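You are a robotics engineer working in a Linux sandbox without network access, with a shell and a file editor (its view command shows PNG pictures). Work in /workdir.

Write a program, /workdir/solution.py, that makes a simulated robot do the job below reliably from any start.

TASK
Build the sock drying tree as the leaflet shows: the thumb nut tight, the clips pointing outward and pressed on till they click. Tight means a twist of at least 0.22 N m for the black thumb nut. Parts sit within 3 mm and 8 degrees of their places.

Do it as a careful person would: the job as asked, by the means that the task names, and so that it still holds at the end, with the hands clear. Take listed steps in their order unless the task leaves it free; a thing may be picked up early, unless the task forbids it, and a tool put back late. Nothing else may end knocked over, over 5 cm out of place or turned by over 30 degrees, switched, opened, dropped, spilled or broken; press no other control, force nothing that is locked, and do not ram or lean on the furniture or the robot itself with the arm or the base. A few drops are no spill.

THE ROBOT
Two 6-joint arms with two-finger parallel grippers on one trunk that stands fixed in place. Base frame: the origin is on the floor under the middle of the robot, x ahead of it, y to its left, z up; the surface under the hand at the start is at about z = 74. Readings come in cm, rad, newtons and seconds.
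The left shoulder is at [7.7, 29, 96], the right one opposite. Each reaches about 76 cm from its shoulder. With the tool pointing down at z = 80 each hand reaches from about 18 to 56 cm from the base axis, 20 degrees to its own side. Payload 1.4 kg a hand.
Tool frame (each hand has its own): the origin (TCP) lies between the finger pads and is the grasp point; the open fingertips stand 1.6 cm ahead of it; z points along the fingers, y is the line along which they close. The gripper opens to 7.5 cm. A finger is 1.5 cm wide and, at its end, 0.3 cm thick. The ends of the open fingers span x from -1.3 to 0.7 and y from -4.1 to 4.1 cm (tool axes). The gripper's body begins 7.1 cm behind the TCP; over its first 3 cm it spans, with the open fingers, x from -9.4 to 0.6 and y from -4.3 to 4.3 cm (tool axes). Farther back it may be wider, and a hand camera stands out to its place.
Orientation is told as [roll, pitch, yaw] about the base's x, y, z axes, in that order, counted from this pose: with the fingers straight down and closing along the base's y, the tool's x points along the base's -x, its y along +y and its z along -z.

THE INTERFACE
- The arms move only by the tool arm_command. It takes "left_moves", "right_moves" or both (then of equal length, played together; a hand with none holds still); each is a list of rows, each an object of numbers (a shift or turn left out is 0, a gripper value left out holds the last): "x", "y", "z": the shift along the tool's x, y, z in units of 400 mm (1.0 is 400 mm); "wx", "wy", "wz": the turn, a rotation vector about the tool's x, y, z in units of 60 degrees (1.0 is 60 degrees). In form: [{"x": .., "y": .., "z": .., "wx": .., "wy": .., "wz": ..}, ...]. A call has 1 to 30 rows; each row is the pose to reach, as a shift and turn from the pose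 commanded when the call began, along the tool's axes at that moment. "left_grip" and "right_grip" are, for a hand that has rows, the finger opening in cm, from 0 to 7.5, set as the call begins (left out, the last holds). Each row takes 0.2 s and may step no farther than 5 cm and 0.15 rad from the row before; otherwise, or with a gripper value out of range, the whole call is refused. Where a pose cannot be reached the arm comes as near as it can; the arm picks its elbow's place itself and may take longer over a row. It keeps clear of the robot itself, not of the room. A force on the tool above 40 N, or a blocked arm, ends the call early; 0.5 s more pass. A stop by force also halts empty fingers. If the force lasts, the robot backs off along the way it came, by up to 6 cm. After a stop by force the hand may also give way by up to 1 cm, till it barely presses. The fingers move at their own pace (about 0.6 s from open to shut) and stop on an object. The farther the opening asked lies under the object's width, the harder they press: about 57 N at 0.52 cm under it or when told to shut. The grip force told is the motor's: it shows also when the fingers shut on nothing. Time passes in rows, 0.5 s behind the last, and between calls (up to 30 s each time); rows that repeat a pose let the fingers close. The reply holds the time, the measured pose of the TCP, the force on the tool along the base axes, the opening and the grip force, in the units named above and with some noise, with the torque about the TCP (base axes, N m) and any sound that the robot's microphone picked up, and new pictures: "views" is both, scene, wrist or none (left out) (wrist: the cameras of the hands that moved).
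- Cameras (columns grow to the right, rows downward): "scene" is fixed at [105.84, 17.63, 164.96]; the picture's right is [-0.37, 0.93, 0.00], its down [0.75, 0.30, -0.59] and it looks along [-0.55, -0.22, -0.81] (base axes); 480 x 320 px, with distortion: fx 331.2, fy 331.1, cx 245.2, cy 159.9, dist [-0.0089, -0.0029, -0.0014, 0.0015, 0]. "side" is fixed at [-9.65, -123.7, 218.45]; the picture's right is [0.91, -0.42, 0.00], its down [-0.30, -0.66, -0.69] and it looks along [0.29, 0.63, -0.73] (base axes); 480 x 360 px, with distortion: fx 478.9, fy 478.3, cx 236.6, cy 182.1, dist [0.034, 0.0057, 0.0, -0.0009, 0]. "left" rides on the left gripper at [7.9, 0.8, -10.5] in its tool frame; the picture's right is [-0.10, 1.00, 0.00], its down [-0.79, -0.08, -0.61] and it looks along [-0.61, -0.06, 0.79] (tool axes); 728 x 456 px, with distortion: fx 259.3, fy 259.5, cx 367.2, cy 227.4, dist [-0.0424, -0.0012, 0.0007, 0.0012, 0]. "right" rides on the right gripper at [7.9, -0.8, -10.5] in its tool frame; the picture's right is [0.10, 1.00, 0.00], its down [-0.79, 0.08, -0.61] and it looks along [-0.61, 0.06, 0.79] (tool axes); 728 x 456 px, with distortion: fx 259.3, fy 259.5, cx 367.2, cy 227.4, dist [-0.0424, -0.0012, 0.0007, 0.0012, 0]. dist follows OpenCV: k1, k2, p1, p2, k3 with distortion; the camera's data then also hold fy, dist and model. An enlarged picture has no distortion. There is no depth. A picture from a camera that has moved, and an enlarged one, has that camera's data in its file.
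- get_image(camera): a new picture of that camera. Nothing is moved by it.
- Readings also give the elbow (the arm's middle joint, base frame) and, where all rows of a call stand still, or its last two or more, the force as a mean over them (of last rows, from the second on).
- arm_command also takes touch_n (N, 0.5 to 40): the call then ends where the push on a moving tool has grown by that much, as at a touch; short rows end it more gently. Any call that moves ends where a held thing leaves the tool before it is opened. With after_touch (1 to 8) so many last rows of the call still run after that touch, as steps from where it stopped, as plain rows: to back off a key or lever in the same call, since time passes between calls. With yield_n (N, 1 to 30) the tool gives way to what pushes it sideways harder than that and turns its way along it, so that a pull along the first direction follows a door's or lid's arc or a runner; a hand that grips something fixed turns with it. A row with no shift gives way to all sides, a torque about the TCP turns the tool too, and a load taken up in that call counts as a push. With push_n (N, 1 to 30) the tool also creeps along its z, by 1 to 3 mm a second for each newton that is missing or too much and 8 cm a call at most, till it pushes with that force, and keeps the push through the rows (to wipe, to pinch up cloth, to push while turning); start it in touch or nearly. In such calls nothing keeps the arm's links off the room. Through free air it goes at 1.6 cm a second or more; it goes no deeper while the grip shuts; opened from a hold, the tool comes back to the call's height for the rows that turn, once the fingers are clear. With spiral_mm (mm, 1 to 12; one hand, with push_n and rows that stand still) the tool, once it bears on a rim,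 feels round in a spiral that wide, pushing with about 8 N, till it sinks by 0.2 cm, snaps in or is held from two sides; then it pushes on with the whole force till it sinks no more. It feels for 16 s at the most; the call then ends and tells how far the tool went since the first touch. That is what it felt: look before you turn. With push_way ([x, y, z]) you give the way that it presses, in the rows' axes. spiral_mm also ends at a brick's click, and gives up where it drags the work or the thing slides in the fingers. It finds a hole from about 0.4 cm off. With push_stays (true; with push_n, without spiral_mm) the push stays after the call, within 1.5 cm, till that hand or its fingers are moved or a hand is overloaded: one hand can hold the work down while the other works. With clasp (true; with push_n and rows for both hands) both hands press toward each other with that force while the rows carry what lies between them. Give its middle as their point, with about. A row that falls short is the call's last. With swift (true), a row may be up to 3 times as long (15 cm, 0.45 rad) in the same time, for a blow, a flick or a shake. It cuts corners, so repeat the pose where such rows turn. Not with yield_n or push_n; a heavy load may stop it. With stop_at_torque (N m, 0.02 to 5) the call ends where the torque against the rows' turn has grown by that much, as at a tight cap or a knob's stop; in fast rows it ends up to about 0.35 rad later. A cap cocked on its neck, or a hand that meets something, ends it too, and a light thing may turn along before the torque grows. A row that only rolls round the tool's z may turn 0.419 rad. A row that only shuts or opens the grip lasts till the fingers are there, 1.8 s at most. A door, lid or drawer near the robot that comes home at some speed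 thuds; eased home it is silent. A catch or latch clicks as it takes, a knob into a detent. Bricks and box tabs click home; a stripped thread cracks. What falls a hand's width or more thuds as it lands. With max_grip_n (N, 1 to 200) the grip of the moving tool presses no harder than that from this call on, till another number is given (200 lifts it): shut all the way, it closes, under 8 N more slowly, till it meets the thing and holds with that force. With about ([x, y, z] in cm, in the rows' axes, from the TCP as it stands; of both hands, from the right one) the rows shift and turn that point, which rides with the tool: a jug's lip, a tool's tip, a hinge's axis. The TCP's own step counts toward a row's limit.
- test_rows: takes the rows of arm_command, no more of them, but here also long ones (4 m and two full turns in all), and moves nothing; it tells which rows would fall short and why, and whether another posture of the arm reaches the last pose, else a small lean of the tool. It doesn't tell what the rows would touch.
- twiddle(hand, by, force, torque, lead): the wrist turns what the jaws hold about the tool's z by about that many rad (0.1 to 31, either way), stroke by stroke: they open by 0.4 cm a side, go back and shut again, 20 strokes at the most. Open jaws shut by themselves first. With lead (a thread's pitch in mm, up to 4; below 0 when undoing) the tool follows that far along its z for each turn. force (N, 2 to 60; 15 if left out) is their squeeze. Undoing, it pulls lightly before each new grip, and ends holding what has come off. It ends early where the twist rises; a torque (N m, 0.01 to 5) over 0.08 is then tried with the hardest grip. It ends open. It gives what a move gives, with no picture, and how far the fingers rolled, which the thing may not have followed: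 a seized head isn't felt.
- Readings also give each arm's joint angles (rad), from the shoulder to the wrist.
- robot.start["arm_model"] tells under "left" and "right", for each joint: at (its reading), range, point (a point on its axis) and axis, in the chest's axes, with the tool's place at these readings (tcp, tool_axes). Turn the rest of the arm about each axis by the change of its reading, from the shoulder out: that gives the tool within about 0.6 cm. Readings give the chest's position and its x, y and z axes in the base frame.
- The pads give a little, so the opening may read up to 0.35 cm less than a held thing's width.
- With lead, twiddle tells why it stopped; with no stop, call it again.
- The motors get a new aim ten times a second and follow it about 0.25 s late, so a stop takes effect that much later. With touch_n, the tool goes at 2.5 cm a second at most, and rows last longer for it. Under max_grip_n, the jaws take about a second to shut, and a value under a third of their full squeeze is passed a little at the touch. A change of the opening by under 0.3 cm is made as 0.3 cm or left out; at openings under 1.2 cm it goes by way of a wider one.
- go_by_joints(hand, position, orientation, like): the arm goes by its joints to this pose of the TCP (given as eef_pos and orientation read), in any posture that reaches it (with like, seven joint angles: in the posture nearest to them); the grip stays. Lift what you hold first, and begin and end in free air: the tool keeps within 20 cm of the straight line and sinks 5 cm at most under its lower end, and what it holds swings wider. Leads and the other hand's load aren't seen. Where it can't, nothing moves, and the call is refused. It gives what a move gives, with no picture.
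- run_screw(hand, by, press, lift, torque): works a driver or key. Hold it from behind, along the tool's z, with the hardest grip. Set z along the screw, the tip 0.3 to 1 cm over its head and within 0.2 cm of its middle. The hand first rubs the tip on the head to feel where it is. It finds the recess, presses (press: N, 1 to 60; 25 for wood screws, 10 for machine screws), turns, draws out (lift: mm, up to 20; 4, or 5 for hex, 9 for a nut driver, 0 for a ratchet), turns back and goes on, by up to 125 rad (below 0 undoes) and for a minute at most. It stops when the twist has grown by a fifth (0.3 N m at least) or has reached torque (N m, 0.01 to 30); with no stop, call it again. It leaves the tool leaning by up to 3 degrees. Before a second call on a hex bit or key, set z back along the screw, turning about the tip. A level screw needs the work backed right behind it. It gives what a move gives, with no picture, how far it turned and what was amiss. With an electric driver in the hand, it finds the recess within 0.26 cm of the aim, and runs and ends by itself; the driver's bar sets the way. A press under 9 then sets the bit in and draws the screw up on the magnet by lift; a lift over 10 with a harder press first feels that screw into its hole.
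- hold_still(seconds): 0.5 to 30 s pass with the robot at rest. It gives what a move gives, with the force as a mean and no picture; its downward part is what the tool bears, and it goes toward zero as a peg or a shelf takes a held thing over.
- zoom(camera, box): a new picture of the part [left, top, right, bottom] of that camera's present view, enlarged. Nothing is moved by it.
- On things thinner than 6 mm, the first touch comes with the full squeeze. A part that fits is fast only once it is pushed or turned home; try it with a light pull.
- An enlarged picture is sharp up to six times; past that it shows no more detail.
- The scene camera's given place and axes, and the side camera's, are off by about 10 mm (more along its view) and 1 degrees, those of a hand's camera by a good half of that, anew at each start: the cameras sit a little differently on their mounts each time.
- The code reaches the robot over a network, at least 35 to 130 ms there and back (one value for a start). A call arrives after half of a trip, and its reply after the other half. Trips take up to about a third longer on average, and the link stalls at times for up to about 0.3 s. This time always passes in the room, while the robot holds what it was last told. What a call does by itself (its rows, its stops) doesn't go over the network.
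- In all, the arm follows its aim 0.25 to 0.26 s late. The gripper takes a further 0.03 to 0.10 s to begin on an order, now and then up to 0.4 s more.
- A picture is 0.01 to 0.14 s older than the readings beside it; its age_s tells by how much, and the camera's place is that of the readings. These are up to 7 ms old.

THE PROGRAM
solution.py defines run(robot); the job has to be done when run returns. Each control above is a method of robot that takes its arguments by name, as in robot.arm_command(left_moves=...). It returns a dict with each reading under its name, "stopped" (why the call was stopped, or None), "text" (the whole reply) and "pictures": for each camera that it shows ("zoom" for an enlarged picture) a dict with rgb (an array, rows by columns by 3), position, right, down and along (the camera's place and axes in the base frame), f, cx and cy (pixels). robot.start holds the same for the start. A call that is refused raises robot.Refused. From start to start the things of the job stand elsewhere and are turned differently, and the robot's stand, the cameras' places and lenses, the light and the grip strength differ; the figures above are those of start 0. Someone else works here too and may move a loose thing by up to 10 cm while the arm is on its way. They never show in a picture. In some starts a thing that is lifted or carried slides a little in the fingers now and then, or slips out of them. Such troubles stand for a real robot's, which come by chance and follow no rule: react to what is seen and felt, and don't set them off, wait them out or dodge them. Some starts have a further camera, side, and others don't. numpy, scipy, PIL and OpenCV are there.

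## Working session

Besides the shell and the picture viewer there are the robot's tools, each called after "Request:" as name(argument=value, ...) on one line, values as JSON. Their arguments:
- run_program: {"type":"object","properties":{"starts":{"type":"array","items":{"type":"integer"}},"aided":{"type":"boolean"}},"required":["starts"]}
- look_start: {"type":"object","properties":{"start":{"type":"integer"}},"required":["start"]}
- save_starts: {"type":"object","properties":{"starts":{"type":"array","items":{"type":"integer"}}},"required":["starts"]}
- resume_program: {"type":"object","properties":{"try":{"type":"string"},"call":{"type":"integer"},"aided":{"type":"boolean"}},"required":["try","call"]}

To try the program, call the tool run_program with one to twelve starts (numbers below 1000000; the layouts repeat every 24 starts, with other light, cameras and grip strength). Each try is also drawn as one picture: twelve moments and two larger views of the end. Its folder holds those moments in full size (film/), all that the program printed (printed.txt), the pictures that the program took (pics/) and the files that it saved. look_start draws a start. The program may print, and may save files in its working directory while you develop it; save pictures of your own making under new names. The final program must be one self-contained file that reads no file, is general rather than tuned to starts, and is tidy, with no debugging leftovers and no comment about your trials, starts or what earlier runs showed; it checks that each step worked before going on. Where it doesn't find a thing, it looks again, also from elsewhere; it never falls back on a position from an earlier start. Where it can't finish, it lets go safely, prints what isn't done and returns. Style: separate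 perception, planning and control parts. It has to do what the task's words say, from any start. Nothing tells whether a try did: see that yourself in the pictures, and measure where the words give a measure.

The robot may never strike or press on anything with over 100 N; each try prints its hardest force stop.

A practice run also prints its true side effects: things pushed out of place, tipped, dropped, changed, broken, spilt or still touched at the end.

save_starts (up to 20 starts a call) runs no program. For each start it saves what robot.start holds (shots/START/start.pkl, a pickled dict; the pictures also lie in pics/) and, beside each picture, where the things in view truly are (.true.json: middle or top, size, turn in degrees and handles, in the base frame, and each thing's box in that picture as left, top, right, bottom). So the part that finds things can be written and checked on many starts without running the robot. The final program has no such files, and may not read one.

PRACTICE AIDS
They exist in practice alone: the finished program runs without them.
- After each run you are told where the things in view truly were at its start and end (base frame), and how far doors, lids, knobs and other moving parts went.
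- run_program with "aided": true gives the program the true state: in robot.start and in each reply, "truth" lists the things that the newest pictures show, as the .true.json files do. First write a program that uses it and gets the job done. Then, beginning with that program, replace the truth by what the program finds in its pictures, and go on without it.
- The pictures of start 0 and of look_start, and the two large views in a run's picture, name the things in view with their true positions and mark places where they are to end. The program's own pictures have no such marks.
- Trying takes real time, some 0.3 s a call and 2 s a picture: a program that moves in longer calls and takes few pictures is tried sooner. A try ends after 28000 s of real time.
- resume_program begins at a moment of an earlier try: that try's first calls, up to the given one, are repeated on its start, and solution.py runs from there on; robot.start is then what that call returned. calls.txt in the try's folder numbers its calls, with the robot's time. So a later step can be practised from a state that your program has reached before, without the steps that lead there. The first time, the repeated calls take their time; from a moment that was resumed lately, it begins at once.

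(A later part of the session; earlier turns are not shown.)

```bash
cd /workdir && cat src/f_world.py src/g_eyes.py
```

```text
@dataclass(eq=False)
class Thing:
    kind: Kind
    place: np.ndarray
    slot: slice                 # its share of the estimator's state
    mounted: bool = False
    seat: "Seat" = None
    sightings: int = 0

    @property
    def middle(self):
        return apply(self.place, self.kind.middle)

    @property
    def sits(self):
        """Whether it is on its seat; the nut may still be at the top of its thread."""
        miss = self.seat.miss(self.place)
        turn = norm(miss[3:] if self.kind in (ARM, CLIP) else miss[3:5])
        return norm(miss[:2]) < 0.3 and -0.3 < miss[2] < 0.3 + THREAD * (self.kind is NUT) and turn < 8 * DEG


@dataclass(eq=False)
class Seat:
    """A place in the tree, with the heights above it at which the part's bore has to find something."""
    anchor: Thing
    offset: np.ndarray
    gates: list

    @property
    def place(self):
        return self.anchor.place @ self.offset

    def miss(self, place):
        """The shift and turn of a place from the seat, along the seat's axes."""
        return between(np.eye(4), inverse(self.place) @ place)


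class World:
    """A Kalman filter for the places of the things and for the errors of each arm's readings.

    An arm's true joint angles are the readings plus an offset, a sag under its own weight, and a
    wobble that fades as it moves on. Its camera sits a little off the given mount.
    """

    OFFSET, SAG, WOBBLE, MOUNT, PER_ARM, MOST_THINGS = 0, 6, 12, 18, 24, 24
    SAG_MEAN = np.array([0, 0.04, 0.06, 0.4, 0.4, 0]) * DEG
    WOBBLE_SIZE = np.array([0.08, 0.08, 0.08, 0.13, 0.13, 0.15]) * DEG
    PLAY = {HUB: ((0.03, 0.03, 0.01), np.array([0.7, 0.7, 2.5]) * DEG)}
    OTHER_PLAY = ((0.03, 0.03, 0.02), np.array([0.3, 0.3, 2.5]) * DEG)

    def __init__(self, mounts):
        self.mounts, self.things = dict(mounts), []
        self.errors = {name: np.r_[np.zeros(6), self.SAG_MEAN, np.zeros(6)] for name in SIDES}
        arm = np.r_[np.array([1, 1.5, 1.5, 2.5, 2, 2]) * DEG, self.SAG_MEAN * 0.8, self.WOBBLE_SIZE, [0.4] * 3, [0.6 * DEG] * 3]
        self.covariance = np.diag(np.r_[arm, arm, np.zeros(6 * self.MOST_THINGS)] ** 2)
        self.table = None

    def _share(self, name, part):
        first = self.PER_ARM * list(SIDES).index(name) + part
        return slice(first, first + 6)

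    def joint_errors(self, name, q):
        offset, sag, wobble = self.errors[name].reshape(3, 6)
        return offset + sag * weight_torques(q, SIDES[name]) + wobble

    def tool(self, name, q):
        """The true pose of the tool at these readings."""
        return forward(q + self.joint_errors(name, q), SIDES[name])

    def arm_moved(self, name, change):
        if change > 3e-3:
            kept, wobble = 0.9 * math.exp(-change / 0.25), self._share(name, self.WOBBLE)
            self.errors[name][self.WOBBLE:] *= kept
            self.covariance[wobble] *= kept
            self.covariance[:, wobble] *= kept
            self.covariance[wobble, wobble] += np.diag((1 - kept ** 2) * self.WOBBLE_SIZE ** 2)

    def loose(self, kind=None):
        return [thing for thing in self.things if not thing.mounted and kind in (None, thing.kind)]

    def mounted(self, kind):
        return [thing for thing in self.things if thing.mounted and thing.kind is kind]

    @property
    def complete(self):
        """Whether every part of the kit is known."""
        return all(sum(thing.kind is kind for thing in self.things) >= kind.count for kind in KINDS)

    def free_seats(self, kind):
        anchor_kind, offsets, gates = MOUNTS[kind]
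        seats = [Seat(anchor, offset, gates) for anchor in self.mounted(anchor_kind) for offset in offsets]
        return [seat for seat in seats if all(apart(seat.place[:3, 3], thing.place[:3, 3]) > 1 for thing in self.mounted(kind))]

    def riders(self, anchor):
        """All that is mounted on a thing, and on that in turn."""
        direct = [thing for thing in self.things if thing.seat and thing.seat.anchor is anchor]
        return direct + [rider for thing in direct for rider in self.riders(thing)]

    def add(self, kind, place, shifts, turns, seat=None):
        taken = {thing.slot.start for thing in self.things}
        first = next(k for k in range(2 * self.PER_ARM, len(self.covariance), 6) if k not in taken)
        thing = Thing(kind, place, slice(first, first + 6), seat is not None, seat)
        self.covariance[thing.slot] = self.covariance[:, thing.slot] = 0
        self.things.append(thing)
        if seat:
            self._tie(thing)
        self.doubt(thing, shifts, turns)
        return thing

    def _tie(self, thing):
        """Makes a mounted part share the errors of what it is on."""
        anchor = thing.seat.anchor
        carry = lever(thing.place[:3, 3] - anchor.place[:3, 3])
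        self.covariance[thing.slot] = carry @ self.covariance[anchor.slot]
        self.covariance[:, thing.slot] = self.covariance[:, anchor.slot] @ carry.T

    def reseat(self, thing):
        """Forgets all but the turn of a mounted part, and of those on it: each is on its seat, within its play."""
        for each in [thing] + self.riders(thing):
            miss = each.seat.miss(each.place)
            each.place = each.seat.place @ upright(miss[2] * (each.kind is NUT) * UP, miss[5])
            self._tie(each)
            self.covariance[each.slot, each.slot] += self._variance(each, *self.PLAY.get(each.kind, self.OTHER_PLAY))

    def _variance(self, thing, shifts, turns):
        turn_shows = any(each.kind.period for each in [thing] + self.riders(thing))
        return np.diag(np.r_[shifts, turns[:2], turns[2] * turn_shows] ** 2)

    def doubt(self, thing, shifts, turns):
        """Allows for a move of a thing with all that is on it, by so much along and about the base's axes."""
        carry = np.zeros((len(self.covariance), 6))
        for each in [thing] + self.riders(thing):
            carry[each.slot] = lever(each.place[:3, 3] - thing.place[:3, 3])
        self.covariance += carry @ self._variance(thing, shifts, turns) @ carry.T

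    def _sensitivity(self, name, q, thing):
        """How each state shifts and turns the thing, or else the fingers, in the eyes of a camera."""
        rows, tool = np.zeros((6, len(self.covariance))), self.tool(name, q)
        point = (thing.place if thing else tool)[:3, 3]
        rows[:, self._share(name, self.MOUNT)] = -lever(point - (tool @ self.mounts[name])[:3, 3]) @ np.kron(np.eye(2), tool[:3, :3])
        if thing:
            joints = jacobian(q + self.joint_errors(name, q), SIDES[name], point)
            rows[:, self._share(name, self.OFFSET)] = rows[:, self._share(name, self.WOBBLE)] = -joints
            rows[:, self._share(name, self.SAG)] = -joints * weight_torques(q, SIDES[name])
            rows[:, thing.slot] = np.eye(6)
        return rows

    def spread(self, name, q, thing=None):
        rows = self._sensitivity(name, q, thing)
        return rows @ self.covariance @ rows.T

    def learn(self, name, q, fit, thing=None):
        """Takes in the fit of a thing, or else of the fingers, seen from the hand's camera."""
        rows = self._sensitivity(name, q, thing)
        miss = between(thing.place if thing else self.tool(name, q), fit.place)
        cross = self.covariance @ rows.T
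        gain = cross @ np.linalg.inv(np.eye(6) + fit.information @ rows @ cross)
        change = gain @ (fit.information @ miss + fit.pull)
        self.covariance -= gain @ fit.information @ cross.T
        self.covariance = (self.covariance + self.covariance.T) / 2
        for arm in SIDES:
            self.errors[arm] += change[self._share(arm, 0).start:self._share(arm, self.MOUNT).start]
            self.mounts[arm] = nudged(self.mounts[arm], change[self._share(arm, self.MOUNT)])
        for each in self.things:
            each.place = nudged(each.place, change[each.slot])
        if thing:
            thing.sightings += 1


class Eyes:
    """Takes pictures with the hands' cameras and keeps the world up to date with them."""

    def __init__(self, robot, world):
        self.robot, self.world = robot, world
        self.gains = {name: colour_gain([robot.start["pictures"][name]]) for name in SIDES}

    def lens(self, hand, tool=None):
        """The hand's camera, where it is now or where it would be with the tool at a pose."""
        tool = hand.tool if tool is None else tool
        return Lens(self.robot.start["pictures"][hand.name], tool @ self.world.mounts[hand.name])

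    def _view(self, hand, picture):
        hand.note_camera(camera_pose(picture))
        return View(picture, self.lens(hand).place, self.gains[hand.name])

    def wide_picture(self, hand):
        DEV.call()  # dev
        return self.robot.get_image(camera=hand.name)["pictures"][hand.name]

    def closeup(self, hand, points, slack):
        """An enlarged view of these points with some room round them; None if they don't show."""
        lens = self.lens(hand)
        pixels = lens.pixels(points)
        shown = lens.shows(pixels)
        if shown.mean() < 0.25:
            return None
        room = slack * lens.focal[0] / np.median(lens.local(points)[shown, 2]) + 3
        low, high = pixels[shown].min(0) - room, pixels[shown].max(0) + room
        size = lens.size * np.clip(((high - low) / lens.size).max(), 1 / 6, 0.98)
        corner = np.clip((low + high - size) / 2, 0, lens.size - size)
        DEV.call()  # dev
        return self._view(hand, self.robot.zoom(camera=hand.name, box=np.r_[corner, corner + size].round(1).tolist())["pictures"]["zoom"])

    def blockers(self, hand, without=None, tool=None):
        tool = hand.tool if tool is None else tool
        found = [(hand_shape(round(hand.width, 2)), tool)]
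        found += [(thing.kind.shape, thing.place) for thing in self.world.things if thing is not without]
        if hand.held and hand.held is not without:
            found.append((hand.held.kind.shape, tool @ hand.held.place))
        return found

    def sight_fingers(self, hand):
        """Finds out how the camera sits on the hand."""
        shape, spread = hand_shape(round(hand.width, 2)), self.world.spread(hand.name, hand.q)
        view = self.closeup(hand, apply(hand.tool, shape.points), 0.5)
        starts = [hand.tool @ pose(shift) for shift in np.vstack([np.zeros(3), np.eye(3), -np.eye(3)]) * 0.6]
        fit = Fitter(view, shape, []).fit(hand.tool, spread, starts)
        DEV.fit("fingers", view, shape, hand.tool, spread, [], starts, fit)  # dev
        if fit.exact:
            self.world.learn(hand.name, hand.q, fit)
        return fit.exact

    def sight(self, hand, thing, starts=(), move=None, mover=None):
        """Measures a thing where it is believed to be; failing that, allows for a move of it, or of what carries it."""
        world, shape = self.world, thing.kind.shape
        spread = world.spread(hand.name, hand.q, thing)
        slack = min(1.5, 0.5 + 2 * math.sqrt(spread[:2, :2].trace())) + (move[0][0] if move else 0)
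        view = self.closeup(hand, apply(thing.place, thing.kind.probes), slack)
        if view is None:
            return False
        fitter = Fitter(view, shape, self.blockers(hand, thing))
        fit = fitter.fit(thing.place, spread, starts)
        DEV.fit(thing.kind.name, view, shape, thing.place, spread, fitter.blockers, starts, fit)  # dev
        if move and not fit.exact:
            unmoved = world.covariance.copy()
            world.doubt(mover or thing, *move)
            wider = fitter.fit(thing.place, world.spread(hand.name, hand.q, thing), thing.kind.lookalikes(thing.place))
            DEV.fit(thing.kind.name + " moved", view, shape, thing.place, world.spread(hand.name, hand.q, thing), fitter.blockers, thing.kind.lookalikes(thing.place), wider)  # dev
            if wider.good and wider.merit > fit.merit + 0.1:
                fit = wider
            else:
                world.covariance = unmoved
        if fit.good:
            world.learn(hand.name, hand.q, fit, thing)
        return fit.good

    def sight_held(self, hand):
        """Measures how the held part sits in the fingers, where it shows. It can slide along them and swing between them."""
        held, tool = hand.held, hand.tool
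        shape, guess = held.kind.shape, tool @ held.place
        view = self.closeup(hand, apply(guess, held.kind.probes), 0.8)
        if view is None:
            return False
        fitter, pad = Fitter(view, shape, self.blockers(hand, held)), apply(inverse(held.place), (0, 0, PAD))
        carry = lever(guess[:3, 3] - apply(guess, pad))
        spread = carry @ spread_of(tool, (0.1, 0.06, 0.06), np.array([1, 1, 1.5]) * DEG) @ carry.T
        fit = fitter.fit(tool @ held.expected, spread)
        DEV.fit("held " + held.kind.name, view, shape, tool @ held.expected, spread, fitter.blockers, None, fit)  # dev
        if fit.seen < 6 and held.measured:
            return True
        if not (fit.exact and fit.outline > 0.85):
            starts = held.kind.lookalikes(guess) + [turned_about(guess, pad, angle * DEG * tool[:3, 1]) for angle in (-25, -12, 12, 25)]
            spread = carry @ spread_of(tool, (0.4, 0.08, 0.4), np.array([2, 8, 5]) * DEG) @ carry.T
            wider = fitter.fit(guess, spread, starts)
            DEV.fit("held swung " + held.kind.name, view, shape, guess, spread, fitter.blockers, starts, wider)  # dev
            if wider.good and wider.merit > fit.merit + 0.1:
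                fit, held.measured = wider, False
        if fit.good:
            turn = 0 if held.kind.period else -yaw_of(inverse(guess) @ fit.place)
            held.place = inverse(tool) @ fit.place @ upright((0, 0, 0), turn)
            held.expected, held.measured = held.expected if held.measured else held.place, True
        return fit.good

    def hex_scores(self, hand, stand, yaws):
        view = self.closeup(hand, apply(stand.place, np.linspace(POST_TOP, HEX_TOP, 9)[:, None] * UP), 0.8)
        scores = hex_scores(view, stand.place, yaws, self.blockers(hand, stand)) if view else np.zeros(len(yaws))
        DEV.hexagon(view, stand, yaws, scores, self.blockers(hand, stand))  # dev
        return scores

    def covered(self, hand, view):
        """The part of a view that the hand, its load and the tree take up."""
        mask = np.zeros(view.size[::-1], np.uint8)
        tree = [(thing.kind.shape, thing.place) for thing in self.world.things if thing.mounted]
        load = [(hand.held.kind.shape, hand.tool @ hand.held.place)] if hand.held else []
        for shape, place in [(hand_shape(round(hand.width, 2)), hand.tool)] + load + tree:
            mask |= view.silhouette(shape, place)
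        return cv2.dilate(mask, np.ones((7, 7)))

    def glance(self, hand, picture=None, again=0):
        """Brings the loose things in line with a wide view: measures new ones, and so many known ones again."""
        view = self._view(hand, picture or self.wide_picture(hand))
        covered, matched = self.covered(hand, view), []
        known = [thing.kind for thing in self.world.things] + ([hand.held.kind] if hand.held else [])
        wanted = [kind for kind in (STAND, DRIP, HUB) if kind not in known]
        found = [(kind, view.pixels(apply(place, kind.middle)), yaw_of(place)) for kind, place in candidates(view, covered, wanted)]
        DEV.glance(view, covered, found)  # dev
        for kind, pixel, yaw in sorted(found, key=lambda each: (each[0].count, -each[0].length)):
            middle = self.lens(hand).on_level(pixel[None], TABLE + kind.middle[2])[0]
            if min(apart(middle, shoulder(side)) for side in SIDES.values()) > 80 or self.world.mounted(kind) and kind.count == 1:
                continue
            thing = self._known(hand, kind, middle, yaw, matched)
            if thing is None:
                thing = self._register(hand, kind, middle, yaw)
            elif again > 0 and (kind.count == 1 or thing.sightings < 3):
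                again -= 1
                if not self.sight(hand, thing, [thing.place, shifted(thing.place, (middle - thing.middle) * (1, 1, 0))]):
                    thing = self._register(hand, kind, middle, yaw) or thing
            matched += [thing] if thing else []
        self._forget_absent(hand, view, covered, matched)

    def _known(self, hand, kind, middle, yaw, matched):
        for thing in sorted(self.world.loose(kind), key=lambda each: apart(each.middle, middle)):
            doubt = math.sqrt(self.world.spread(hand.name, hand.q, thing)[:2, :2].trace())
            aligned = kind.period < 3 or abs(wrap(yaw - yaw_of(thing.place), math.pi)) < 25 * DEG
            if thing not in matched and aligned and apart(thing.middle, middle) < 1.5 + 0.08 * kind.length + 2.5 * doubt:
                return thing
        return None

    def _register(self, hand, kind, middle, yaw):
        places = [upright((*middle[:2], TABLE), each) @ pose((-kind.middle[0], 0, 0)) for each in (yaw, yaw + math.pi)]
        starts = places if kind.period > 3 else kind.lookalikes(places[0])
        thing = self.world.add(kind, starts[0], (5, 5, 0.01), np.array([0.05, 0.05, 15]) * DEG)
        view = self.closeup(hand, np.vstack([apply(start, kind.probes) for start in starts]), 1.2)
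        spread = self.world.spread(hand.name, hand.q, thing)
        fitter = view and Fitter(view, kind.shape, self.blockers(hand, thing))
        fit = view and fitter.fit(starts[0], spread, starts)
        DEV.fit("new " + kind.name, view, kind.shape, starts[0], spread, fitter and fitter.blockers, starts, fit)  # dev
        if not (fit and fit.good and fit.outline > 0.65 and apart(apply(fit.place, kind.middle), middle) < 2 + kind.length / 2):
            self.world.things.remove(thing)
            return None
        thing.place = upright((*fit.place[:2, 3], TABLE), yaw_of(fit.place))
        self.world.learn(hand.name, hand.q, fit, thing)
        for twin in self.world.loose(kind):
            if twin is not thing and apart(twin.middle, thing.middle) < 2.0:
                self.world.things.remove(twin)
        return thing

    def _forget_absent(self, hand, view, covered, matched):
        lens, table = self.lens(hand), view.mask("table")
        for thing in self.world.loose():
            pixels = lens.pixels((apply(thing.place, thing.kind.probes) + thing.middle) / 2)
            sure = self.world.spread(hand.name, hand.q, thing)[:2, :2].trace() < 0.3 ** 2
            if thing not in matched and sure and lens.shows(pixels).all() and not looked_up(covered, pixels).any():
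                if looked_up(table, pixels).mean() > 0.85:
                    DEV.log("gone", thing.kind.name, thing.middle)  # dev
                    self.world.things.remove(thing)
        for kind in KINDS:
            held = hand.held is not None and hand.held.kind is kind
            spare = len(self.world.loose(kind)) + len(self.world.mounted(kind)) + held - kind.count
            fresh = [thing for thing in matched if thing.kind is kind and thing.sightings == 1]
            unseen = [thing for thing in self.world.loose(kind) if thing not in matched]
            unseen.sort(key=lambda thing: min((apart(thing.middle, each.middle) for each in fresh), default=0))
            for thing in unseen[:max(0, spare)]:
                DEV.log("surplus", thing.kind.name, thing.middle)  # dev
                self.world.things.remove(thing)

    def map_table(self, shots):
        """From wide pictures, each with its hand and that hand's readings."""
        views = []
        for hand, q, picture in shots:
            tool = self.world.tool(hand.name, q)
            view = View(picture, self.lens(hand, tool).place, self.gains[hand.name])
            views.append((view, cv2.dilate(view.silhouette(hand_shape(OPEN), tool), np.ones((7, 7)))))
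        self.world.table = TableMap(views)
```

```bash
cd /workdir && cat src/h_plan.py
```

```text
# ======================================================================================
# Planning: grasps, places to put things down, and ways that keep clear
# ======================================================================================

@dataclass(eq=False)
class Grasp:
    tool: np.ndarray        # in the part's frame
    width: float
    opening: float
    cost: float
    exact: bool = True      # fit for mounting the part, not only for carrying it
    rise: float = 3.5       # length of the straight way down to it
    skew: float = 0.0       # how far the closing fingers turn the part
    margin: float = 0.3     # room that the hand needs

    @classmethod
    def of(cls, held):
        return cls(inverse(held.place), held.width, held.width + 1.5, 0, margin=-0.15)

    @classmethod
    def for_laying(cls, held):
        """As a part is held, but raised where the fingertips would meet the table before it does."""
        grasp = cls.of(held)
        lowest = apply(grasp.tool, hand_balls(held.width, 1)[:, :3])[:, 2].min()
        grasp.tool = shifted(grasp.tool, max(0, 0.1 - lowest) * UP)
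        return grasp

    @cached_property
    def closed(self):
        """The tool in the part's frame once the fingers have turned it."""
        return turned_about(self.tool, (0, 0, PAD), -self.skew * UP)


@dataclass
class Pick:
    hand: "Hand"
    thing: Thing
    grasp: Grasp
    cost: float


def pinch(at, lowest, yaw, pitch, roll=0.0):
    """The tool pose with the pads at a point seen from above and the fingertips at a height."""
    tool = tool_pose((0, 0, 0), yaw, pitch, roll)
    tips = apply(tool, [(x, 0, FINGER_TIP) for x in (-FINGER_FRONT, FINGER_FRONT)])
    pad = apply(tool, (0, 0, PAD))
    return shifted(tool, (at[0] - pad[0], at[1] - pad[1], lowest - tips[:, 2].min()))


@lru_cache
def grasps_of(kind):
    pitches, yaws, flips = np.arange(-45, 51, 5), np.arange(0, 360, 15) * DEG, (0, math.pi)

    def effort(pitch):
        return ((pitch - 3) / 18) ** 2

    if kind in (ARM, CLIP):
        spots, ends, lowest, width = ((3.7, 4.7), (1.6, 6.6), 0.35, 1.16) if kind is ARM else ((1.15,), (1.15, 3.2), 0.25, 1.25)
        found = [Grasp(pinch((x, 0), lowest, flip, pitch * DEG), width, 3.0, effort(pitch) + flip / 4 + 0.1 * k)
                 for k, x in enumerate(spots) for flip in flips for pitch in pitches if -10 <= pitch <= 30]
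        return found + [Grasp(pinch((x, 0), 0.25, flip + skew * DEG, pitch * DEG), width, 3 + abs(skew) / 25,
                              effort(pitch) + abs(skew) / 8 + abs(x - kind.middle[0]) / 2, False, skew=skew * DEG)
                        for x in (kind.middle[0], *ends) for skew in (-55, -40, -20, 0, 20, 40, 55) for flip in flips for pitch in pitches]
    if kind is HUB:
        yaws = yaws[2::4]       # on the flats of its sleeve
    lowest, width, steepest, rise = {STAND: (10.3, 1.57, -1, 9.0), DRIP: (1.2, 2.98, -1, 4.0), HUB: (2.25, 1.8, 25, 4.0),
                                     CLAMP: (0.72, 3.0, 25, 3.5), NUT: (0.55, 3.35, 0, 3.5)}[kind]
    found = [Grasp(pinch((0, 0), lowest, yaw, pitch * DEG), width, width + 2.2, effort(pitch), 0 <= pitch <= steepest, rise)
             for yaw in yaws for pitch in pitches]
    if kind is DRIP:
        found += [Grasp(upright((0, 0, 0), yaw) @ pinch((0, sign * 5.87), 0.6, 0, pitch * DEG), 0.27, 2.4, 2 * effort(pitch))
                  for yaw in yaws for sign in (1, -1) for pitch in pitches if -5 <= pitch <= 20]
    return found


class Planner:
    TRAVEL_MARGIN, RELEASE = 2.0, 0.8
    CANOPY = {STAND: 1.0, DRIP: 1.0, HUB: 1.0, ARM: 11.8, CLAMP: 11.8, NUT: 11.8, CLIP: 16.0}  # tree's radius at that step

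    def __init__(self, world, hands):
        self.world, self.hands = world, hands
        self.site = None        # the stand's place to be, while it is not yet there
        self.setbacks = []      # hands and tool poses at which a step has failed since the last part was mounted
        self.random = np.random.default_rng(0)

    def obstacles(self, hand, without=()):
        blocks = BODY + [block(pose((14, -42 * hand.side, 0)), 89, 140, 0, 22, 17)]
        if self.world.table is None:
            return blocks + [block(pose((60, 0, 0)), 0, TABLE + STUD_TOP, 0, 40, 90), block(pose((80, 0, 0)), 0, 106, 0, 20, 90)]
        blocks += leaflet_blocks(self.world.table.leaflet)
        return blocks + [each for thing in self.world.things if thing not in without for each in thing.kind.blocks(thing.place)]

    def future_tree(self, kind):
        if self.site is None:
            return []
        return STAND.blocks(self.site) + [block(self.site, POST_TOP, POST_TOP + 2.5, self.CANOPY[kind])]

    def corridor(self):
        """The strip of table over which the stand will slide."""
        if self.site is None:
            return []
        start, end = self.world.loose(STAND)[0].place[:3, 3], self.site[:3, 3]
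        return [block(upright((start + end) / 2, math.atan2(*(end - start)[1::-1])), 0, 5, 8.0, apart(start, end) / 2)]

    @staticmethod
    def clearance(tools, balls, blocks):
        """For each tool pose, the least room between the balls and the blocks or the table."""
        centres = balls[:, :3] @ tools[:, :3, :3].swapaxes(1, 2) + tools[:, None, :3, 3]
        room = np.minimum(distances(centres, blocks).min(-1), centres[..., 2] - TABLE + 0.15)
        return (room - balls[:, 3]).min(-1)

    @staticmethod
    def balls(hand, opening, held=None):
        balls = hand_balls(round(opening, 1), hand.side)
        return np.vstack([balls, np.c_[apply(held.place, held.kind.probes), np.zeros(len(held.kind.probes))]]) if held else balls

    def strain(self, hand, tools, reserve=0.08):
        """Grows as the postures for these poses come near the arm's limits; infinite beyond them."""
        q = posture(tools, hand.side) - self.world.errors[hand.name][:6]
        room = np.minimum(q - JOINT_LOW, JOINT_HIGH - q)
        cost = (np.maximum(0.4 - room, 0) ** 2).sum(-1) * 20 + 0.2 * q[..., 5] ** 2
        return np.where((room > reserve).all(-1), cost, np.inf)

    def _line_strain(self, hand, tools, rise):
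        """The strain on the way up from each of the poses. Poses like those of setbacks count for more, or are barred."""
        failed = sum((np.linalg.norm(tools[..., :2, 3] - tool[:2, 3], axis=-1) < 2.5) & ((tools * tool)[..., :3, :3].sum((-1, -2)) > 2.93)
                     for name, tool in self.setbacks if name == hand.name)
        strain = np.maximum(self.strain(hand, tools), self.strain(hand, shifted(tools, np.multiply.outer(rise, UP))))
        return strain + np.where(failed < 2, 1.5 * failed, np.inf)

    def _line_clear(self, hand, tool, rise, opening, blocks, margin):
        tools = np.array([shifted(tool, height * UP) for height in np.linspace(0, rise, 2 + int(rise / 1.5))])
        return self.clearance(tools, self.balls(hand, opening), blocks).min() > margin

    def still_free(self, pick):
        hand, grasp, tool = pick.hand, pick.grasp, pick.thing.place @ pick.grasp.tool
        return self.strain(hand, tool, 0.03) < np.inf and self._line_clear(hand, tool, grasp.rise, grasp.opening, self.obstacles(hand, [pick.thing]), 0.05)

    def has_room(self, hand, tool):
        """Whether the open hand can go to this pose."""
        return self.strain(hand, tool) < np.inf and self._line_clear(hand, tool, 0, OPEN, self.obstacles(hand), self.TRAVEL_MARGIN)

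    def picks(self, hand, kind, place, grasps, blocks):
        """The strain of each of the grasps that can be had on a part at a place."""
        strains = self._line_strain(hand, place @ np.array([grasp.tool for grasp in grasps]), [grasp.rise for grasp in grasps])
        return {grasp: strain for grasp, strain in zip(grasps, strains)
                if strain < np.inf and self._line_clear(hand, place @ grasp.tool, grasp.rise, grasp.opening, blocks, grasp.margin)}

    def best_seat(self, hand, seats, grasp, blocks):
        """The least straining seat, with that strain, that a part held in this way can be put on."""
        rise = seats[0].gates[0] + 1.0
        strains = self._line_strain(hand, np.array([seat.place for seat in seats]) @ grasp.tool, rise)
        for k in np.argsort(strains)[:6]:
            if strains[k] < np.inf and self._line_clear(hand, seats[k].place @ grasp.tool, rise, grasp.width + self.RELEASE, blocks, grasp.margin):
                return seats[k], strains[k]
        return None, np.inf

    def tree_obstacles(self, hand, kind):
        """What the hand has to keep clear of while it mounts a part."""
        return self.obstacles(hand, self.world.mounted({CLIP: ARM, NUT: CLAMP}.get(kind)))

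    def mountings(self, kind):
        """For each hand, the grasps with which it can mount the part, each with the strain of that."""
        grasps, found = [grasp for grasp in grasps_of(kind) if grasp.exact], {}
        seats = self.world.free_seats(kind)
        for hand in self.hands:
            blocks = self.tree_obstacles(hand, kind)
            strains = {grasp: self.best_seat(hand, seats, grasp, blocks)[1] if seats else 0.0 for grasp in grasps}
            found[hand] = {grasp: strain for grasp, strain in strains.items() if strain < np.inf}
        return found

    def direct(self, things, mountings):
        """The best way to take one of the things straight to a seat."""
        found = [Pick(hand, thing, grasp, strain + 2 * options[grasp] + 2 * grasp.cost)
                 for hand, options in mountings.items() if options for thing in things
                 for grasp, strain in self.picks(hand, thing.kind, thing.place, list(options), self.obstacles(hand, [thing])).items()]
        return min(found, key=lambda pick: pick.cost, default=None)

    def in_the_path(self, thing):
        return thing.kind is not STAND and distances(apply(thing.place, thing.kind.probes), self.corridor()).min() < 1.5

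    def in_the_way(self, thing):
        """Whether a part lies in the stand's path, or out of reach once the tree stands."""
        if self.in_the_path(thing):
            return True
        gone = [thing] + self.world.loose(STAND)
        for hand in self.hands:
            picks = self.picks(hand, thing.kind, thing.place, grasps_of(thing.kind), self.obstacles(hand, gone) + self.future_tree(thing.kind))
            if sum(strain + grasp.cost < 5 for grasp, strain in picks.items()) >= 3:
                return False
        return apart(thing.middle, self.site[:3, 3]) < 32

    def free_places(self, kind, without):
        """Places on the table with room for a part."""
        yaws = np.arange(0, 360, 20) * DEG
        spots = np.array([(x, y, TABLE) for x in np.arange(24, 62, 3.0) for y in np.arange(-66, 67, 3.0)])
        turns = np.array([upright((0, 0, 0), yaw) @ pose((-kind.middle[0], 0, 0)) for yaw in yaws])
        places = shifted(np.tile(turns, (len(spots), 1, 1)), np.repeat(spots, len(turns), 0))
        outline = kind.probes[ConvexHull(kind.probes[:, :2]).vertices]
        points = np.vstack([outline, kind.middle]) @ places[:, :3, :3].swapaxes(1, 2) + places[:, None, :3, 3]
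        room = distances(points, self.obstacles(self.hands[0], without) + self.corridor()).min((1, 2))
        room = np.minimum(room, self.world.table.from_edge(points).min(1) - 0.5)
        return places[room > 2.8], room[room > 2.8]

    def staging(self, thing, mountings):
        """The best way to take a part so as to lay it down where it can be taken for mounting."""
        picks = []
        for hand in self.hands:
            strains = self.picks(hand, thing.kind, thing.place, grasps_of(thing.kind), self.obstacles(hand, [thing]))
            picks += sorted((Pick(hand, thing, grasp, strain + grasp.cost) for grasp, strain in strains.items()), key=lambda pick: pick.cost)[:12]
        return self.resting_place(thing, picks, mountings)[0]

    def resting_place(self, thing, picks, mountings=None):
        """The best of the picks for laying the part down, and the place for that: one that serves the mountings."""
        kind, ways = thing.kind, []
        places, room = self.free_places(kind, [thing])
        blocks = {hand: self.obstacles(hand, [thing]) for hand in self.hands}
        onward = np.maximum(5 - room, 0) * 0.5 + (self._onward_costs(kind, places, mountings) if mountings else 0)
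        onward += np.linalg.norm(places[:, :2, 3] - thing.place[:2, 3], axis=1) / 25
        for pick in picks:
            costs = pick.cost + self._line_strain(pick.hand, places @ pick.grasp.closed, pick.grasp.rise) + onward
            ways += [(costs[k], pick, k) for k in np.argsort(costs)[:400] if costs[k] < np.inf]

        @lru_cache(maxsize=None)
        def serves(k):
            return not mountings or any(self.picks(hand, kind, places[k], list(options), blocks[hand] + self.future_tree(kind))
                                        for hand, options in mountings.items() if options)

        for cost, pick, k in sorted(ways, key=lambda way: way[0]):
            hand, grasp = pick.hand, pick.grasp
            if self._line_clear(hand, places[k] @ grasp.closed, grasp.rise, grasp.opening, blocks[hand], grasp.margin) and serves(k):
                return Pick(hand, thing, grasp, cost), places[k]
        return None, None

    def _onward_costs(self, kind, places, mountings):
        costs = np.full(len(places), np.inf)
        for hand, options in mountings.items():
            for grasp in sorted(options, key=lambda each: each.cost + options[each])[:40]:
                costs = np.minimum(costs, self.strain(hand, places @ grasp.tool) + grasp.cost + options[grasp])
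        tree = self.world.mounted(STAND)[0].place if self.site is None else self.site
        middles = places[:, :3, :3] @ kind.middle + places[:, :3, 3]
        return costs + np.maximum(self.CANOPY[kind] + 13 - np.linalg.norm(middles[:, :2] - tree[:2, 3], axis=1), 0)

    def drag(self, stand):
        """How to take the stand by its post, and the place as near to its site as that hand can slide it."""
        way = self.site[:3, 3] - stand.place[:3, 3]
        for share in (1, 0.75, 0.5, 0.3):
            goals = np.array([shifted(stand.place @ upright((0, 0, 0), yaw * DEG), share * way) for yaw in range(-40, 41, 10)])
            found = []
            for hand in self.hands:
                blocks = self.obstacles(hand, [stand])
                for grasp, strain in self.picks(hand, STAND, stand.place, grasps_of(STAND), self.obstacles(hand)).items():
                    costs = strain + 0.3 * grasp.cost + self._line_strain(hand, goals @ grasp.tool, grasp.rise) + np.abs(np.linspace(-1, 1, 9))
                    if costs.min() < np.inf and self._line_clear(hand, goals[costs.argmin()] @ grasp.tool, grasp.rise, grasp.opening, blocks, 0):
                        found.append((Pick(hand, stand, grasp, costs.min()), goals[costs.argmin()]))
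            if found:
                return min(found, key=lambda each: each[0].cost)
        return None, None

    def lookouts(self, point, hands, distances=(6, 9)):
        """Hands and tool poses, the best first and all from different sides, that show a point between the open fingers."""
        found = []
        for hand in hands:
            bearing = math.atan2(*(point - shoulder(hand.side))[1::-1])
            tools = np.array([tool_pose(point, bearing + yaw * DEG, pitch * DEG) @ pose((0, 0, -distance))
                              for yaw in range(-90, 91, 15) for pitch in (0, 10, 20, 30, 45) for distance in distances])
            costs = self.strain(hand, tools) + np.linalg.norm(tools[:, :3, 3] - point, axis=1) / 10 + 3 * (1 + tools[:, 2, 2])
            costs[self.clearance(tools, self.balls(hand, OPEN), self.obstacles(hand)) < self.TRAVEL_MARGIN] = np.inf
            found += [(cost, hand, tool) for cost, tool in zip(costs, tools) if cost < np.inf]
        chosen = []
        for _, hand, tool in sorted(found, key=lambda each: each[0]):
            if all(tool[:3, 1] @ other[:3, 1] < math.cos(25 * DEG) for _, other in chosen):
                chosen.append((hand, tool))
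        return chosen

    def stroke(self, nut):
        """The hand that can turn the nut farthest in one go, its grasp at the start of that, and the angle."""
        grasps, axis, found = [grasp for grasp in grasps_of(NUT) if grasp.exact], upright(nut.place[:3, 3]), []
        angles = np.arange(0, 230, 10) * DEG
        turned = np.array([axis @ upright((0, 0, 0), -angle) for angle in angles])
        for hand in self.hands:
            blocks = self.obstacles(hand, [nut, nut.seat.anchor])
            for grasp in self.picks(hand, NUT, axis, grasps, blocks):
                tools = turned @ grasp.tool
                free = (self.strain(hand, tools) < 3) & (self.clearance(tools, self.balls(hand, grasp.opening), blocks) > 0.3)
                found.append((hand, grasp, angles[max(np.cumprod(free).sum() - 1, 0)]))
        return max(found, key=lambda each: each[2], default=(None, None, 0))

    def way_out(self, hand, least=0.0):
        """The pose straight above the tool at which the hand and its load are clear, as far as the arm reaches."""
        heights = np.arange(0, 20, 0.5)
        tools = shifted(np.tile(hand.tool, (len(heights), 1, 1)), heights[:, None] * UP)
        count = 1 + np.cumprod(self.strain(hand, tools[1:], 0.0) < np.inf).sum()
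        room = self.clearance(tools, self.balls(hand, hand.width, hand.held), self.obstacles(hand))
        return tools[(np.minimum(room, 1.5) + 2 * np.minimum(heights, least) - 0.01 * heights)[:count].argmax()]

    def depth_below(self, hand):
        """How far the hand can sink before it or its load meets something."""
        depths = np.arange(0, 30, 0.25)
        tools = shifted(np.tile(hand.tool, (len(depths), 1, 1)), -depths[:, None] * UP)
        free = self.clearance(tools, self.balls(hand, hand.width, hand.held), self.obstacles(hand)) > 0.2
        return depths[np.argmin(free & np.isfinite(posture(tools, hand.side)).all(1))]

    def viewpoint(self, hand, eyes, entry, anchor):
        """A tool pose near the entry from which the anchor shows well past the hand and its load."""
        tools = np.array([shifted(entry, entry[:3, :2] @ (back, aside) * (1, 1, 0) + up * UP) for back in (-3, 0, 3, 6)
                          for aside in (-13, -8, -4, 0, 4, 8, 13) for up in (0.5, 3)])
        usable = (self.strain(hand, tools) < np.inf) & (self.clearance(tools, self.balls(hand, hand.width, hand.held), self.obstacles(hand)) > 1.0)
        points = apply(anchor.place, anchor.kind.probes)

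        def worth(tool):
            lens = eyes.lens(hand, tool)
            shown = lens.shows(lens.pixels(points)) & lens.unhidden(points, eyes.blockers(hand, anchor, tool))
            return shown.mean() - 0.03 * norm(tool[:3, 3] - entry[:3, 3])

        return max(tools[usable], key=worth, default=entry)

    def route(self, hand, goal):
        """Postures from where the hand is to the goal posture, with as much room to spare as can be had."""
        return next((way for share in (1, 0.6, 0.35) if (way := self._route(hand, goal, share * self.TRAVEL_MARGIN))), None)

    def _route(self, hand, goal, margin):
        balls, blocks = self.balls(hand, max(hand.width, hand.opening), hand.held), np.array(self.obstacles(hand))
        errors = self.world.joint_errors(hand.name, hand.q)
        ends = np.array([hand.q, goal])
        end_tools = forward(ends + errors, hand.side)
        end_room = self.clearance(end_tools, balls, blocks)

        def free(postures):
            tools = forward(postures + errors, hand.side)
            gone = np.linalg.norm(tools[:, None, :3, 3] - end_tools[:, :3, 3], axis=-1)
            return self.clearance(tools, balls, blocks) > np.minimum(margin, (end_room + 0.1 * margin * gone - 0.15).min(1))

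        def open_between(a, b):
            return free(np.linspace(a, b, 3 + int(np.abs(b - a) @ (45, 45, 30, 25, 20, 12) / 1.5))).all()

        if open_between(*ends):
            return list(ends)
        lifted = posture(np.array([shifted(tool, h * UP) for tool in end_tools for h in (2, 5, 9, 14, 19)]), hand.side) - errors
        for scatter, count in ((0.2, 120), (0.35, 200), (0.5, 300)):
            noise = self.random.normal(0, scatter, (count, 6)) * (0.8, 1, 1, 0.6, 0.2, 0.8) - (0, 0.6 * scatter, 0, 0, 0, 0)
            noise[:, 3] -= noise[:, 1] + noise[:, 2]
            nodes = np.vstack([lifted, ends[0] + self.random.uniform(-0.1, 1.1, (count, 1)) * (ends[1] - ends[0]) + noise])
            nodes = nodes[((nodes > JOINT_LOW + 0.06) & (nodes < JOINT_HIGH - 0.06)).all(1)]
            nodes = np.vstack([ends, nodes[free(nodes)]])
            way = self._shortest(nodes, forward(nodes, hand.side), open_between)
            if way:
                return way
        return None

    @staticmethod
    def _shortest(nodes, tools, open_between):
        """From the first node to the second; a link is only checked once the shortest way runs over it."""
        marks = np.c_[tools[:, :3, 3], 12 * tools[:, :3, 2], 6 * tools[:, :3, 0]]
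        lengths, checked = np.linalg.norm(marks[:, None] - marks, axis=-1) + 1, set()
        for _ in range(500):
            before = dijkstra(lengths, indices=0, return_predecessors=True)[1]
            way = [1]
            while way[-1] > 0:
                way.append(before[way[-1]])
            if way[-1] < 0:
                return None
            for a, b in zip(way, way[1:]):
                if (a, b) not in checked and not open_between(nodes[a], nodes[b]):
                    lengths[a, b] = lengths[b, a] = np.inf
                    break
                checked.add((a, b))
            else:
                return list(nodes[way[::-1]])
        return None
```

```bash
cd /workdir && cat src/d_robot.py src/i_hand.py
```

```text
# ======================================================================================
# The robot's build: kinematics, and the hand's shape for seeing and for keeping clear
# ======================================================================================

SIDES = {"left": 1, "right": -1}
SHOULDER = np.array([6.0, 30.0, 96.0])
SHOULDER_OFFSET, UPPER_ARM, FOREARM, WRIST, ELBOW_BEND = 2.0, 26.4, 25.22, 7.39, 0.2402
TOOL_OFFSET = np.array([4.4, 0.0, 16.63])
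JOINT_LOW = np.array([-2.58, -1.536, 0.42, -1.536, -1.536, -2.059])
JOINT_HIGH = np.array([2.58, 2.059, 3.054, 1.536, 1.536, 2.059])
JOINT_AXES = ((2, 1), (1, 1), (1, 1), (1, 1), (0, -1), (2, 1))      # axis of the link's frame, sense
STIFFNESS = np.array([80.0, 75.0, 80.0, 14.0, 10.0, 10.0])          # N m a rad
FRICTION_LAG = np.array([3, 8, 6.5, 3.5, 4.5, 5.5]) * 1e-3          # how far a moving joint trails its aim
LINK_WEIGHTS = ((1, (0, 0, 13), 15.0), (2, (0, 0, 12.6), 10.0), (4, (0, 0, 0), 8.5), (6, (-4.4, 0, -9), 7.0))
BODY = [block(pose(), 0, 160, 7), block(pose((5.3, 0, 0)), 83, 89, 0, 12, 46),     # trunk, beam, shoulders
        *(block(pose((6, 30 * side, 0)), 89, 100, 7.5) for side in SIDES.values())]

OPEN, FINGER_FRONT, FINGER_TIP, PAD = 7.5, 0.62, 1.62, 1.1
FINGER_SECTIONS = ((FINGER_TIP, -0.55, 0.3), (0.38, -1.67, 0.505), (-1.06, -2.55, 0.754), (-4.96, -5.75, 2.38),
                   (-7.1, -9.4, 2.8))                               # z, x of the back, thickness


def shoulder(side):
    return SHOULDER * (1, side, 1)


def link_frames(q, side):
    """Frames of the six joints and of the tool, for one posture or an array of them."""
    q = np.asarray(q, float) + (0, 0, -ELBOW_BEND, ELBOW_BEND, 0, 0)
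    origins = (shoulder(side), (SHOULDER_OFFSET, 0, 0), UPPER_ARM * UP, FOREARM * UP, WRIST * UP, (0, 0, 0))
    frames, frame = [], np.eye(4)
    for k, (axis, sense) in enumerate(JOINT_AXES):
        step = np.broadcast_to(pose(origins[k]), q.shape[:-1] + (4, 4)).copy()
        i, j, angle = (axis + 1) % 3, (axis + 2) % 3, sense * q[..., k]
        step[..., i, i] = step[..., j, j] = np.cos(angle)
        step[..., j, i], step[..., i, j] = np.sin(angle), -np.sin(angle)
        frame = frame @ step
        frames.append(frame)
    return frames + [frame @ pose(TOOL_OFFSET)]


def forward(q, side):
    return link_frames(q, side)[-1]


def posture(tool, side):
    """Joint angles for one tool pose or an array of them; NaN where the arm is too short."""
    x, z = tool[..., :3, 0], tool[..., :3, 2]
    wrist = tool[..., :3, 3] - tool[..., :3, :3] @ TOOL_OFFSET - shoulder(side)
    swing = np.arctan2(wrist[..., 1], wrist[..., 0])
    out = np.stack([np.cos(swing), np.sin(swing), 0 * swing], -1)
    pitch = np.arctan2((z * out).sum(-1), z[..., 2]) % (2 * math.pi)
    ahead = (wrist * out).sum(-1) - SHOULDER_OFFSET - WRIST * np.sin(pitch)
    above = wrist[..., 2] - WRIST * np.cos(pitch)
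    cosine = (ahead ** 2 + above ** 2 - UPPER_ARM ** 2 - FOREARM ** 2) / (2 * UPPER_ARM * FOREARM)
    bend = np.arccos(np.where(np.abs(cosine) < 1, cosine, np.nan))
    lean = np.arctan2(ahead, above) - np.arctan2(FOREARM * np.sin(bend), UPPER_ARM + FOREARM * np.cos(bend))
    sideways = np.arcsin(np.clip((z * np.cross(UP, out)).sum(-1), -1, 1))
    x_unrolled = out * np.cos(pitch)[..., None] - UP * np.sin(pitch)[..., None]
    roll = np.arctan2((x * np.cross(z, x_unrolled)).sum(-1), (x * x_unrolled).sum(-1))
    return np.stack([swing, lean, bend + ELBOW_BEND, pitch - lean - bend - ELBOW_BEND, sideways, roll], -1)


def jacobian(q, side, point):
    """How a point that rides with the tool shifts and turns with each joint."""
    frames = link_frames(q, side)
    axes = np.array([sense * frame[:3, axis] for frame, (axis, sense) in zip(frames, JOINT_AXES)])
    levers = point - np.array([frame[:3, 3] for frame in frames[:6]])
    return np.vstack([np.cross(axes, levers).T, axes.T])


def weight_torques(q, side):
    frames, torques = link_frames(q, side), np.zeros(6)
    for link, centre, weight in LINK_WEIGHTS:
        torques -= weight / 100 * jacobian(q, side, apply(frames[link], centre))[2] * (np.arange(6) <= link)
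    return torques


@lru_cache(maxsize=32)
def hand_shape(opening):
    shape = Shape("dark", 0.12)
    for sign in (1, -1):
        slices = [[(x, sign * (opening / 2 + y), z) for x in (FINGER_FRONT, back) for y in (thickness, 0)]
                  for z, back, thickness in FINGER_SECTIONS]
        for low, high in zip(slices, slices[1:]):
            shape.hull(low + high)
        shape.path([corners[0] for corners in slices[:4]])
        shape.path([corners[3] for corners in slices[:3]])
        shape.line(*[(FINGER_FRONT, sign * (opening / 2 + y), FINGER_TIP) for y in (0.02, 0.22)])
    shape.prism([(x, y) for x in (-9.4, 0.7) for y in (-6.5, 6.5)], -18, -5.7)
    return shape


@lru_cache(maxsize=32)
def hand_balls(opening, side):
    """Centres and radii of balls that cover the hand and its camera, in the tool frame."""
    balls = []
    z, back, thickness = np.array(FINGER_SECTIONS[::-1]).T
    for level in (FINGER_TIP, 0.7, -0.5, -1.8, -3.1, -4.4, -5.7):
        rear, outer = np.interp(level, z, back), np.interp(level, z, thickness)
        for x in np.linspace(rear, FINGER_FRONT, 2 + int(-rear / 1.5)):
            balls += [(x, sign * (opening / 2 + outer), level, 0.0) for sign in (1, -1)]
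    wide = max(3.2, opening / 2 + 1.3)
    balls += [(x, y, -8.4, 1.8) for x in (-0.6, -3.1, -5.6, -8.1) for y in np.linspace(-wide, wide, 4)]
    balls += [(-4.4, 0, -11.5, 3.8), (-4.4, 0, -16.6, 5.0), (-4.4, 0, -21, 9.5)]
    balls += [(x, 0.5 * side, -12.2, 1.5) for x in (0.5, 2.8, 5.1)] + [(8.5, 0.8 * side, -11.3, 2.2)]
    return np.array(balls)


# ======================================================================================
# Control: one arm with its gripper
# ======================================================================================

class Trouble(Exception):
    """A step went wrong in a way that another try may mend."""


@dataclass
class Held:
    kind: Kind
    width: float
    expected: np.ndarray    # its place in the tool frame, as it was taken or first measured
    place: np.ndarray       # and as last seen
    measured: bool = False


class Hand:
    """Moves the true tool pose.

    The joints are soft and stick: each trails its aim by its friction and by a bias that is learnt. For fine
    moves the aim is shaken, less and less, which leaves the joints in the middle of their friction's range.
    """

    SHAKE = np.array([10, 27, -22, 15, -12, 12]) * 1e-3

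    def __init__(self, robot, world, name):
        self.robot, self.world, self.name, self.side = robot, world, name, SIDES[name]
        self.held, self.q, self.heard = None, posture(self.read_tool(robot.start, name), self.side), ""
        self.given_mount = world.mounts[name]
        self._note(robot.start)
        self.aim, self.opening, self.aim_known = self.q.copy(), self.width, True
        self.bias = np.zeros(6)

    @staticmethod
    def read_tool(reply, name):
        return pose(reply[name + "_eef_pos"], Rotation.from_euler("xyz", reply[name + "_orientation"]).as_rotvec()) @ FINGERS_DOWN

    @property
    def tool(self):
        return self.world.tool(self.name, self.q)

    @property
    def load(self):
        """The place of the held part."""
        return self.tool @ self.held.place

    def _note_tool(self, reading):
        q = posture(reading, self.side)
        if np.isfinite(q).all():
            self.world.arm_moved(self.name, np.abs(q - self.q).max())
            self.q = q

    def note_camera(self, reading):
        self._note_tool(reading @ inverse(self.given_mount))

    def _note(self, reply):
        self._note_tool(self.read_tool(reply, self.name))
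        self.width, self.torque = reply[self.name + "_grip_width"], np.array(reply[self.name + "_torque"])
        self.force = np.array(reply.get(self.name + "_mean force", reply[self.name + "_force"]))  # dev
        self.heard += "".join(line for line in reply["text"].splitlines() if line.startswith("heard"))

    def _call(self, control, **arguments):
        DEV.call()  # dev
        try:
            reply = control(**arguments)
        except self.robot.Refused as refusal:
            raise Trouble(f"the {self.name} arm refused a move: {refusal}") from refusal
        self._note(reply)
        DEV.reply(self, reply)  # dev
        return reply

    def _send(self, aims, opening):
        """Plays a list of aims, with rows added where they lie too far apart."""
        rows, last, options = [], self.aim, {}
        for aim in aims:
            step = between(forward(last, self.side), forward(aim, self.side))
            rows += list(np.linspace(last, aim, 2 + int(max(norm(step[:3]) / 4.2, norm(step[3:]) / 0.135)))[1:])
            last = aim
        if opening is not None:
            self.opening = options[self.name + "_grip"] = float(opening)
        for first in range(0, len(rows), 30):
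            chunk = np.clip(rows[first:first + 30], JOINT_LOW - (0, 0, 0.1, 0, 0, 0), JOINT_HIGH)
            steps = inverse(forward(self.aim, self.side)) @ forward(chunk, self.side)
            moves = [dict(zip(("x", "y", "z", "wx", "wy", "wz"), np.r_[T[:3, 3] / 40, turn_of(T) / (60 * DEG)].tolist())) for T in steps]
            reply = self._call(self.robot.arm_command, **{self.name + "_moves": moves}, **options)
            self.aim = chunk[-1]
            if reply["stopped"] or "out of reach" in reply["text"]:
                self.aim, self.aim_known = self.q.copy(), False
                raise Trouble(f"the {self.name} arm was stopped: {reply['stopped'] or 'out of reach'}")
            if self.held and self.width < 0.4 * self.held.width - 0.02:
                kind, self.held = self.held.kind, None
                raise Trouble(f"the {kind.name} slipped out of the {self.name} hand")

    def readings_for(self, tool):
        true = posture(tool, self.side)
        if not np.isfinite(true).all():
            raise Trouble(f"the {self.name} arm can't reach a pose")
        return true - self.world.joint_errors(self.name, true)

    def _push_offset(self, q, force):
        """The part of the aim that makes the tool push with a force."""
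        return jacobian(q, self.side, forward(q, self.side)[:3, 3])[:3].T @ force / 100 / STIFFNESS

    def follow(self, postures, opening=None, force=None, learn=0.25, shake=None):
        """Takes the readings through the postures, pushing with a force if one is given."""
        aims, passed, sense = [], self.q, np.zeros(6)
        for k, q in enumerate(postures):
            moving = np.abs(q - passed) > 2e-3
            sense, passed = np.where(moving, np.sign(q - passed), sense), np.where(moving, q, passed)
            aim = q + self.bias + (sense * FRICTION_LAG if shake is None else (-1) ** k * shake[k] * self.SHAKE)
            aims.append(aim if force is None else aim + self._push_offset(q, force))
        self._send(aims, opening)
        DEV.follow(self, postures[-1], shake)  # dev
        if force is None and self.aim_known:
            self.bias += learn * np.clip(postures[-1] - self.q, -0.015, 0.015)

    def travel(self, corners, opening=None):
        pace, postures = 2.2 if self.held else 3.4, []
        for a, b in zip(corners, corners[1:]):
            step = between(forward(a, self.side), forward(b, self.side))
            postures += list(np.linspace(a, b, 2 + int(max(norm(step[:3]) / pace, norm(step[3:]) / 0.11)))[1:])
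        before = postures[-2] if len(postures) > 1 else corners[0]
        self.follow(postures[:-1] + [before + share * (postures[-1] - before) for share in (0.6, 0.9, 1)], opening)

    def glide(self, goal, pace=0.5, start=None, **options):
        """Takes the tool along a straight line."""
        start = self.tool if start is None else start
        step = between(start, goal)
        count = 1 + int(max(norm(step[:3]) / pace, norm(step[3:]) / 0.08))
        self.follow([self.readings_for(nudged(start, step * k / count)) for k in range(1, count + 1)], **options)

    def ease(self, goal, start=None, rows=28, **options):
        """A short and exact straight move."""
        start = self.tool if start is None else start
        step, shares = between(start, goal), np.linspace(0, 1, rows)
        postures = [self.readings_for(nudged(start, step * min(1, share / 0.65))) for share in shares]
        self.follow(postures, shake=np.r_[np.linspace(1, 0.12, rows - 1), 0], **options)

    def swing(self, axis, hold, first, last, **options):
        """Takes the tool, whose pose is given in an upright frame, round that frame's axis from one angle to another."""
        angles = np.linspace(first, last, 2 + int(abs(last - first) / 0.131))[1:]
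        self.follow([self.readings_for(axis @ upright((0, 0, 0), angle) @ hold) for angle in angles], **options)

    def settle(self, goal, point, tolerance):
        """Brings a point of the tool to its place in the goal pose."""
        for _ in range(4):
            self.ease(goal, learn=0.6)
            miss = apply(goal, point) - apply(self.tool, point)
            DEV.note("settle", miss * 10, between(self.tool, goal)[3:] / DEG)  # dev
            if norm(miss * (1, 1, 0.5)) < tolerance:
                break

    def grip(self, opening):
        """Opens or shuts the fingers with the arm slack where it is."""
        rows = 2 + int(abs(opening - self.width) / 2.5)
        self._send([self.q + self.bias] * rows, opening)

    def reset_aim(self):
        """A stop of either arm leaves the aim unknown; this sets it anew. The hand must be in free air."""
        tool = forward(self.q, self.side)
        angles = Rotation.from_matrix((tool @ FINGERS_DOWN)[:3, :3]).as_euler("xyz")
        aim = self.q.copy()
        self._call(self.robot.go_by_joints, hand=self.name, position=tool[:3, 3].tolist(), orientation=angles.tolist())
        self.aim, self.aim_known = aim, True
```

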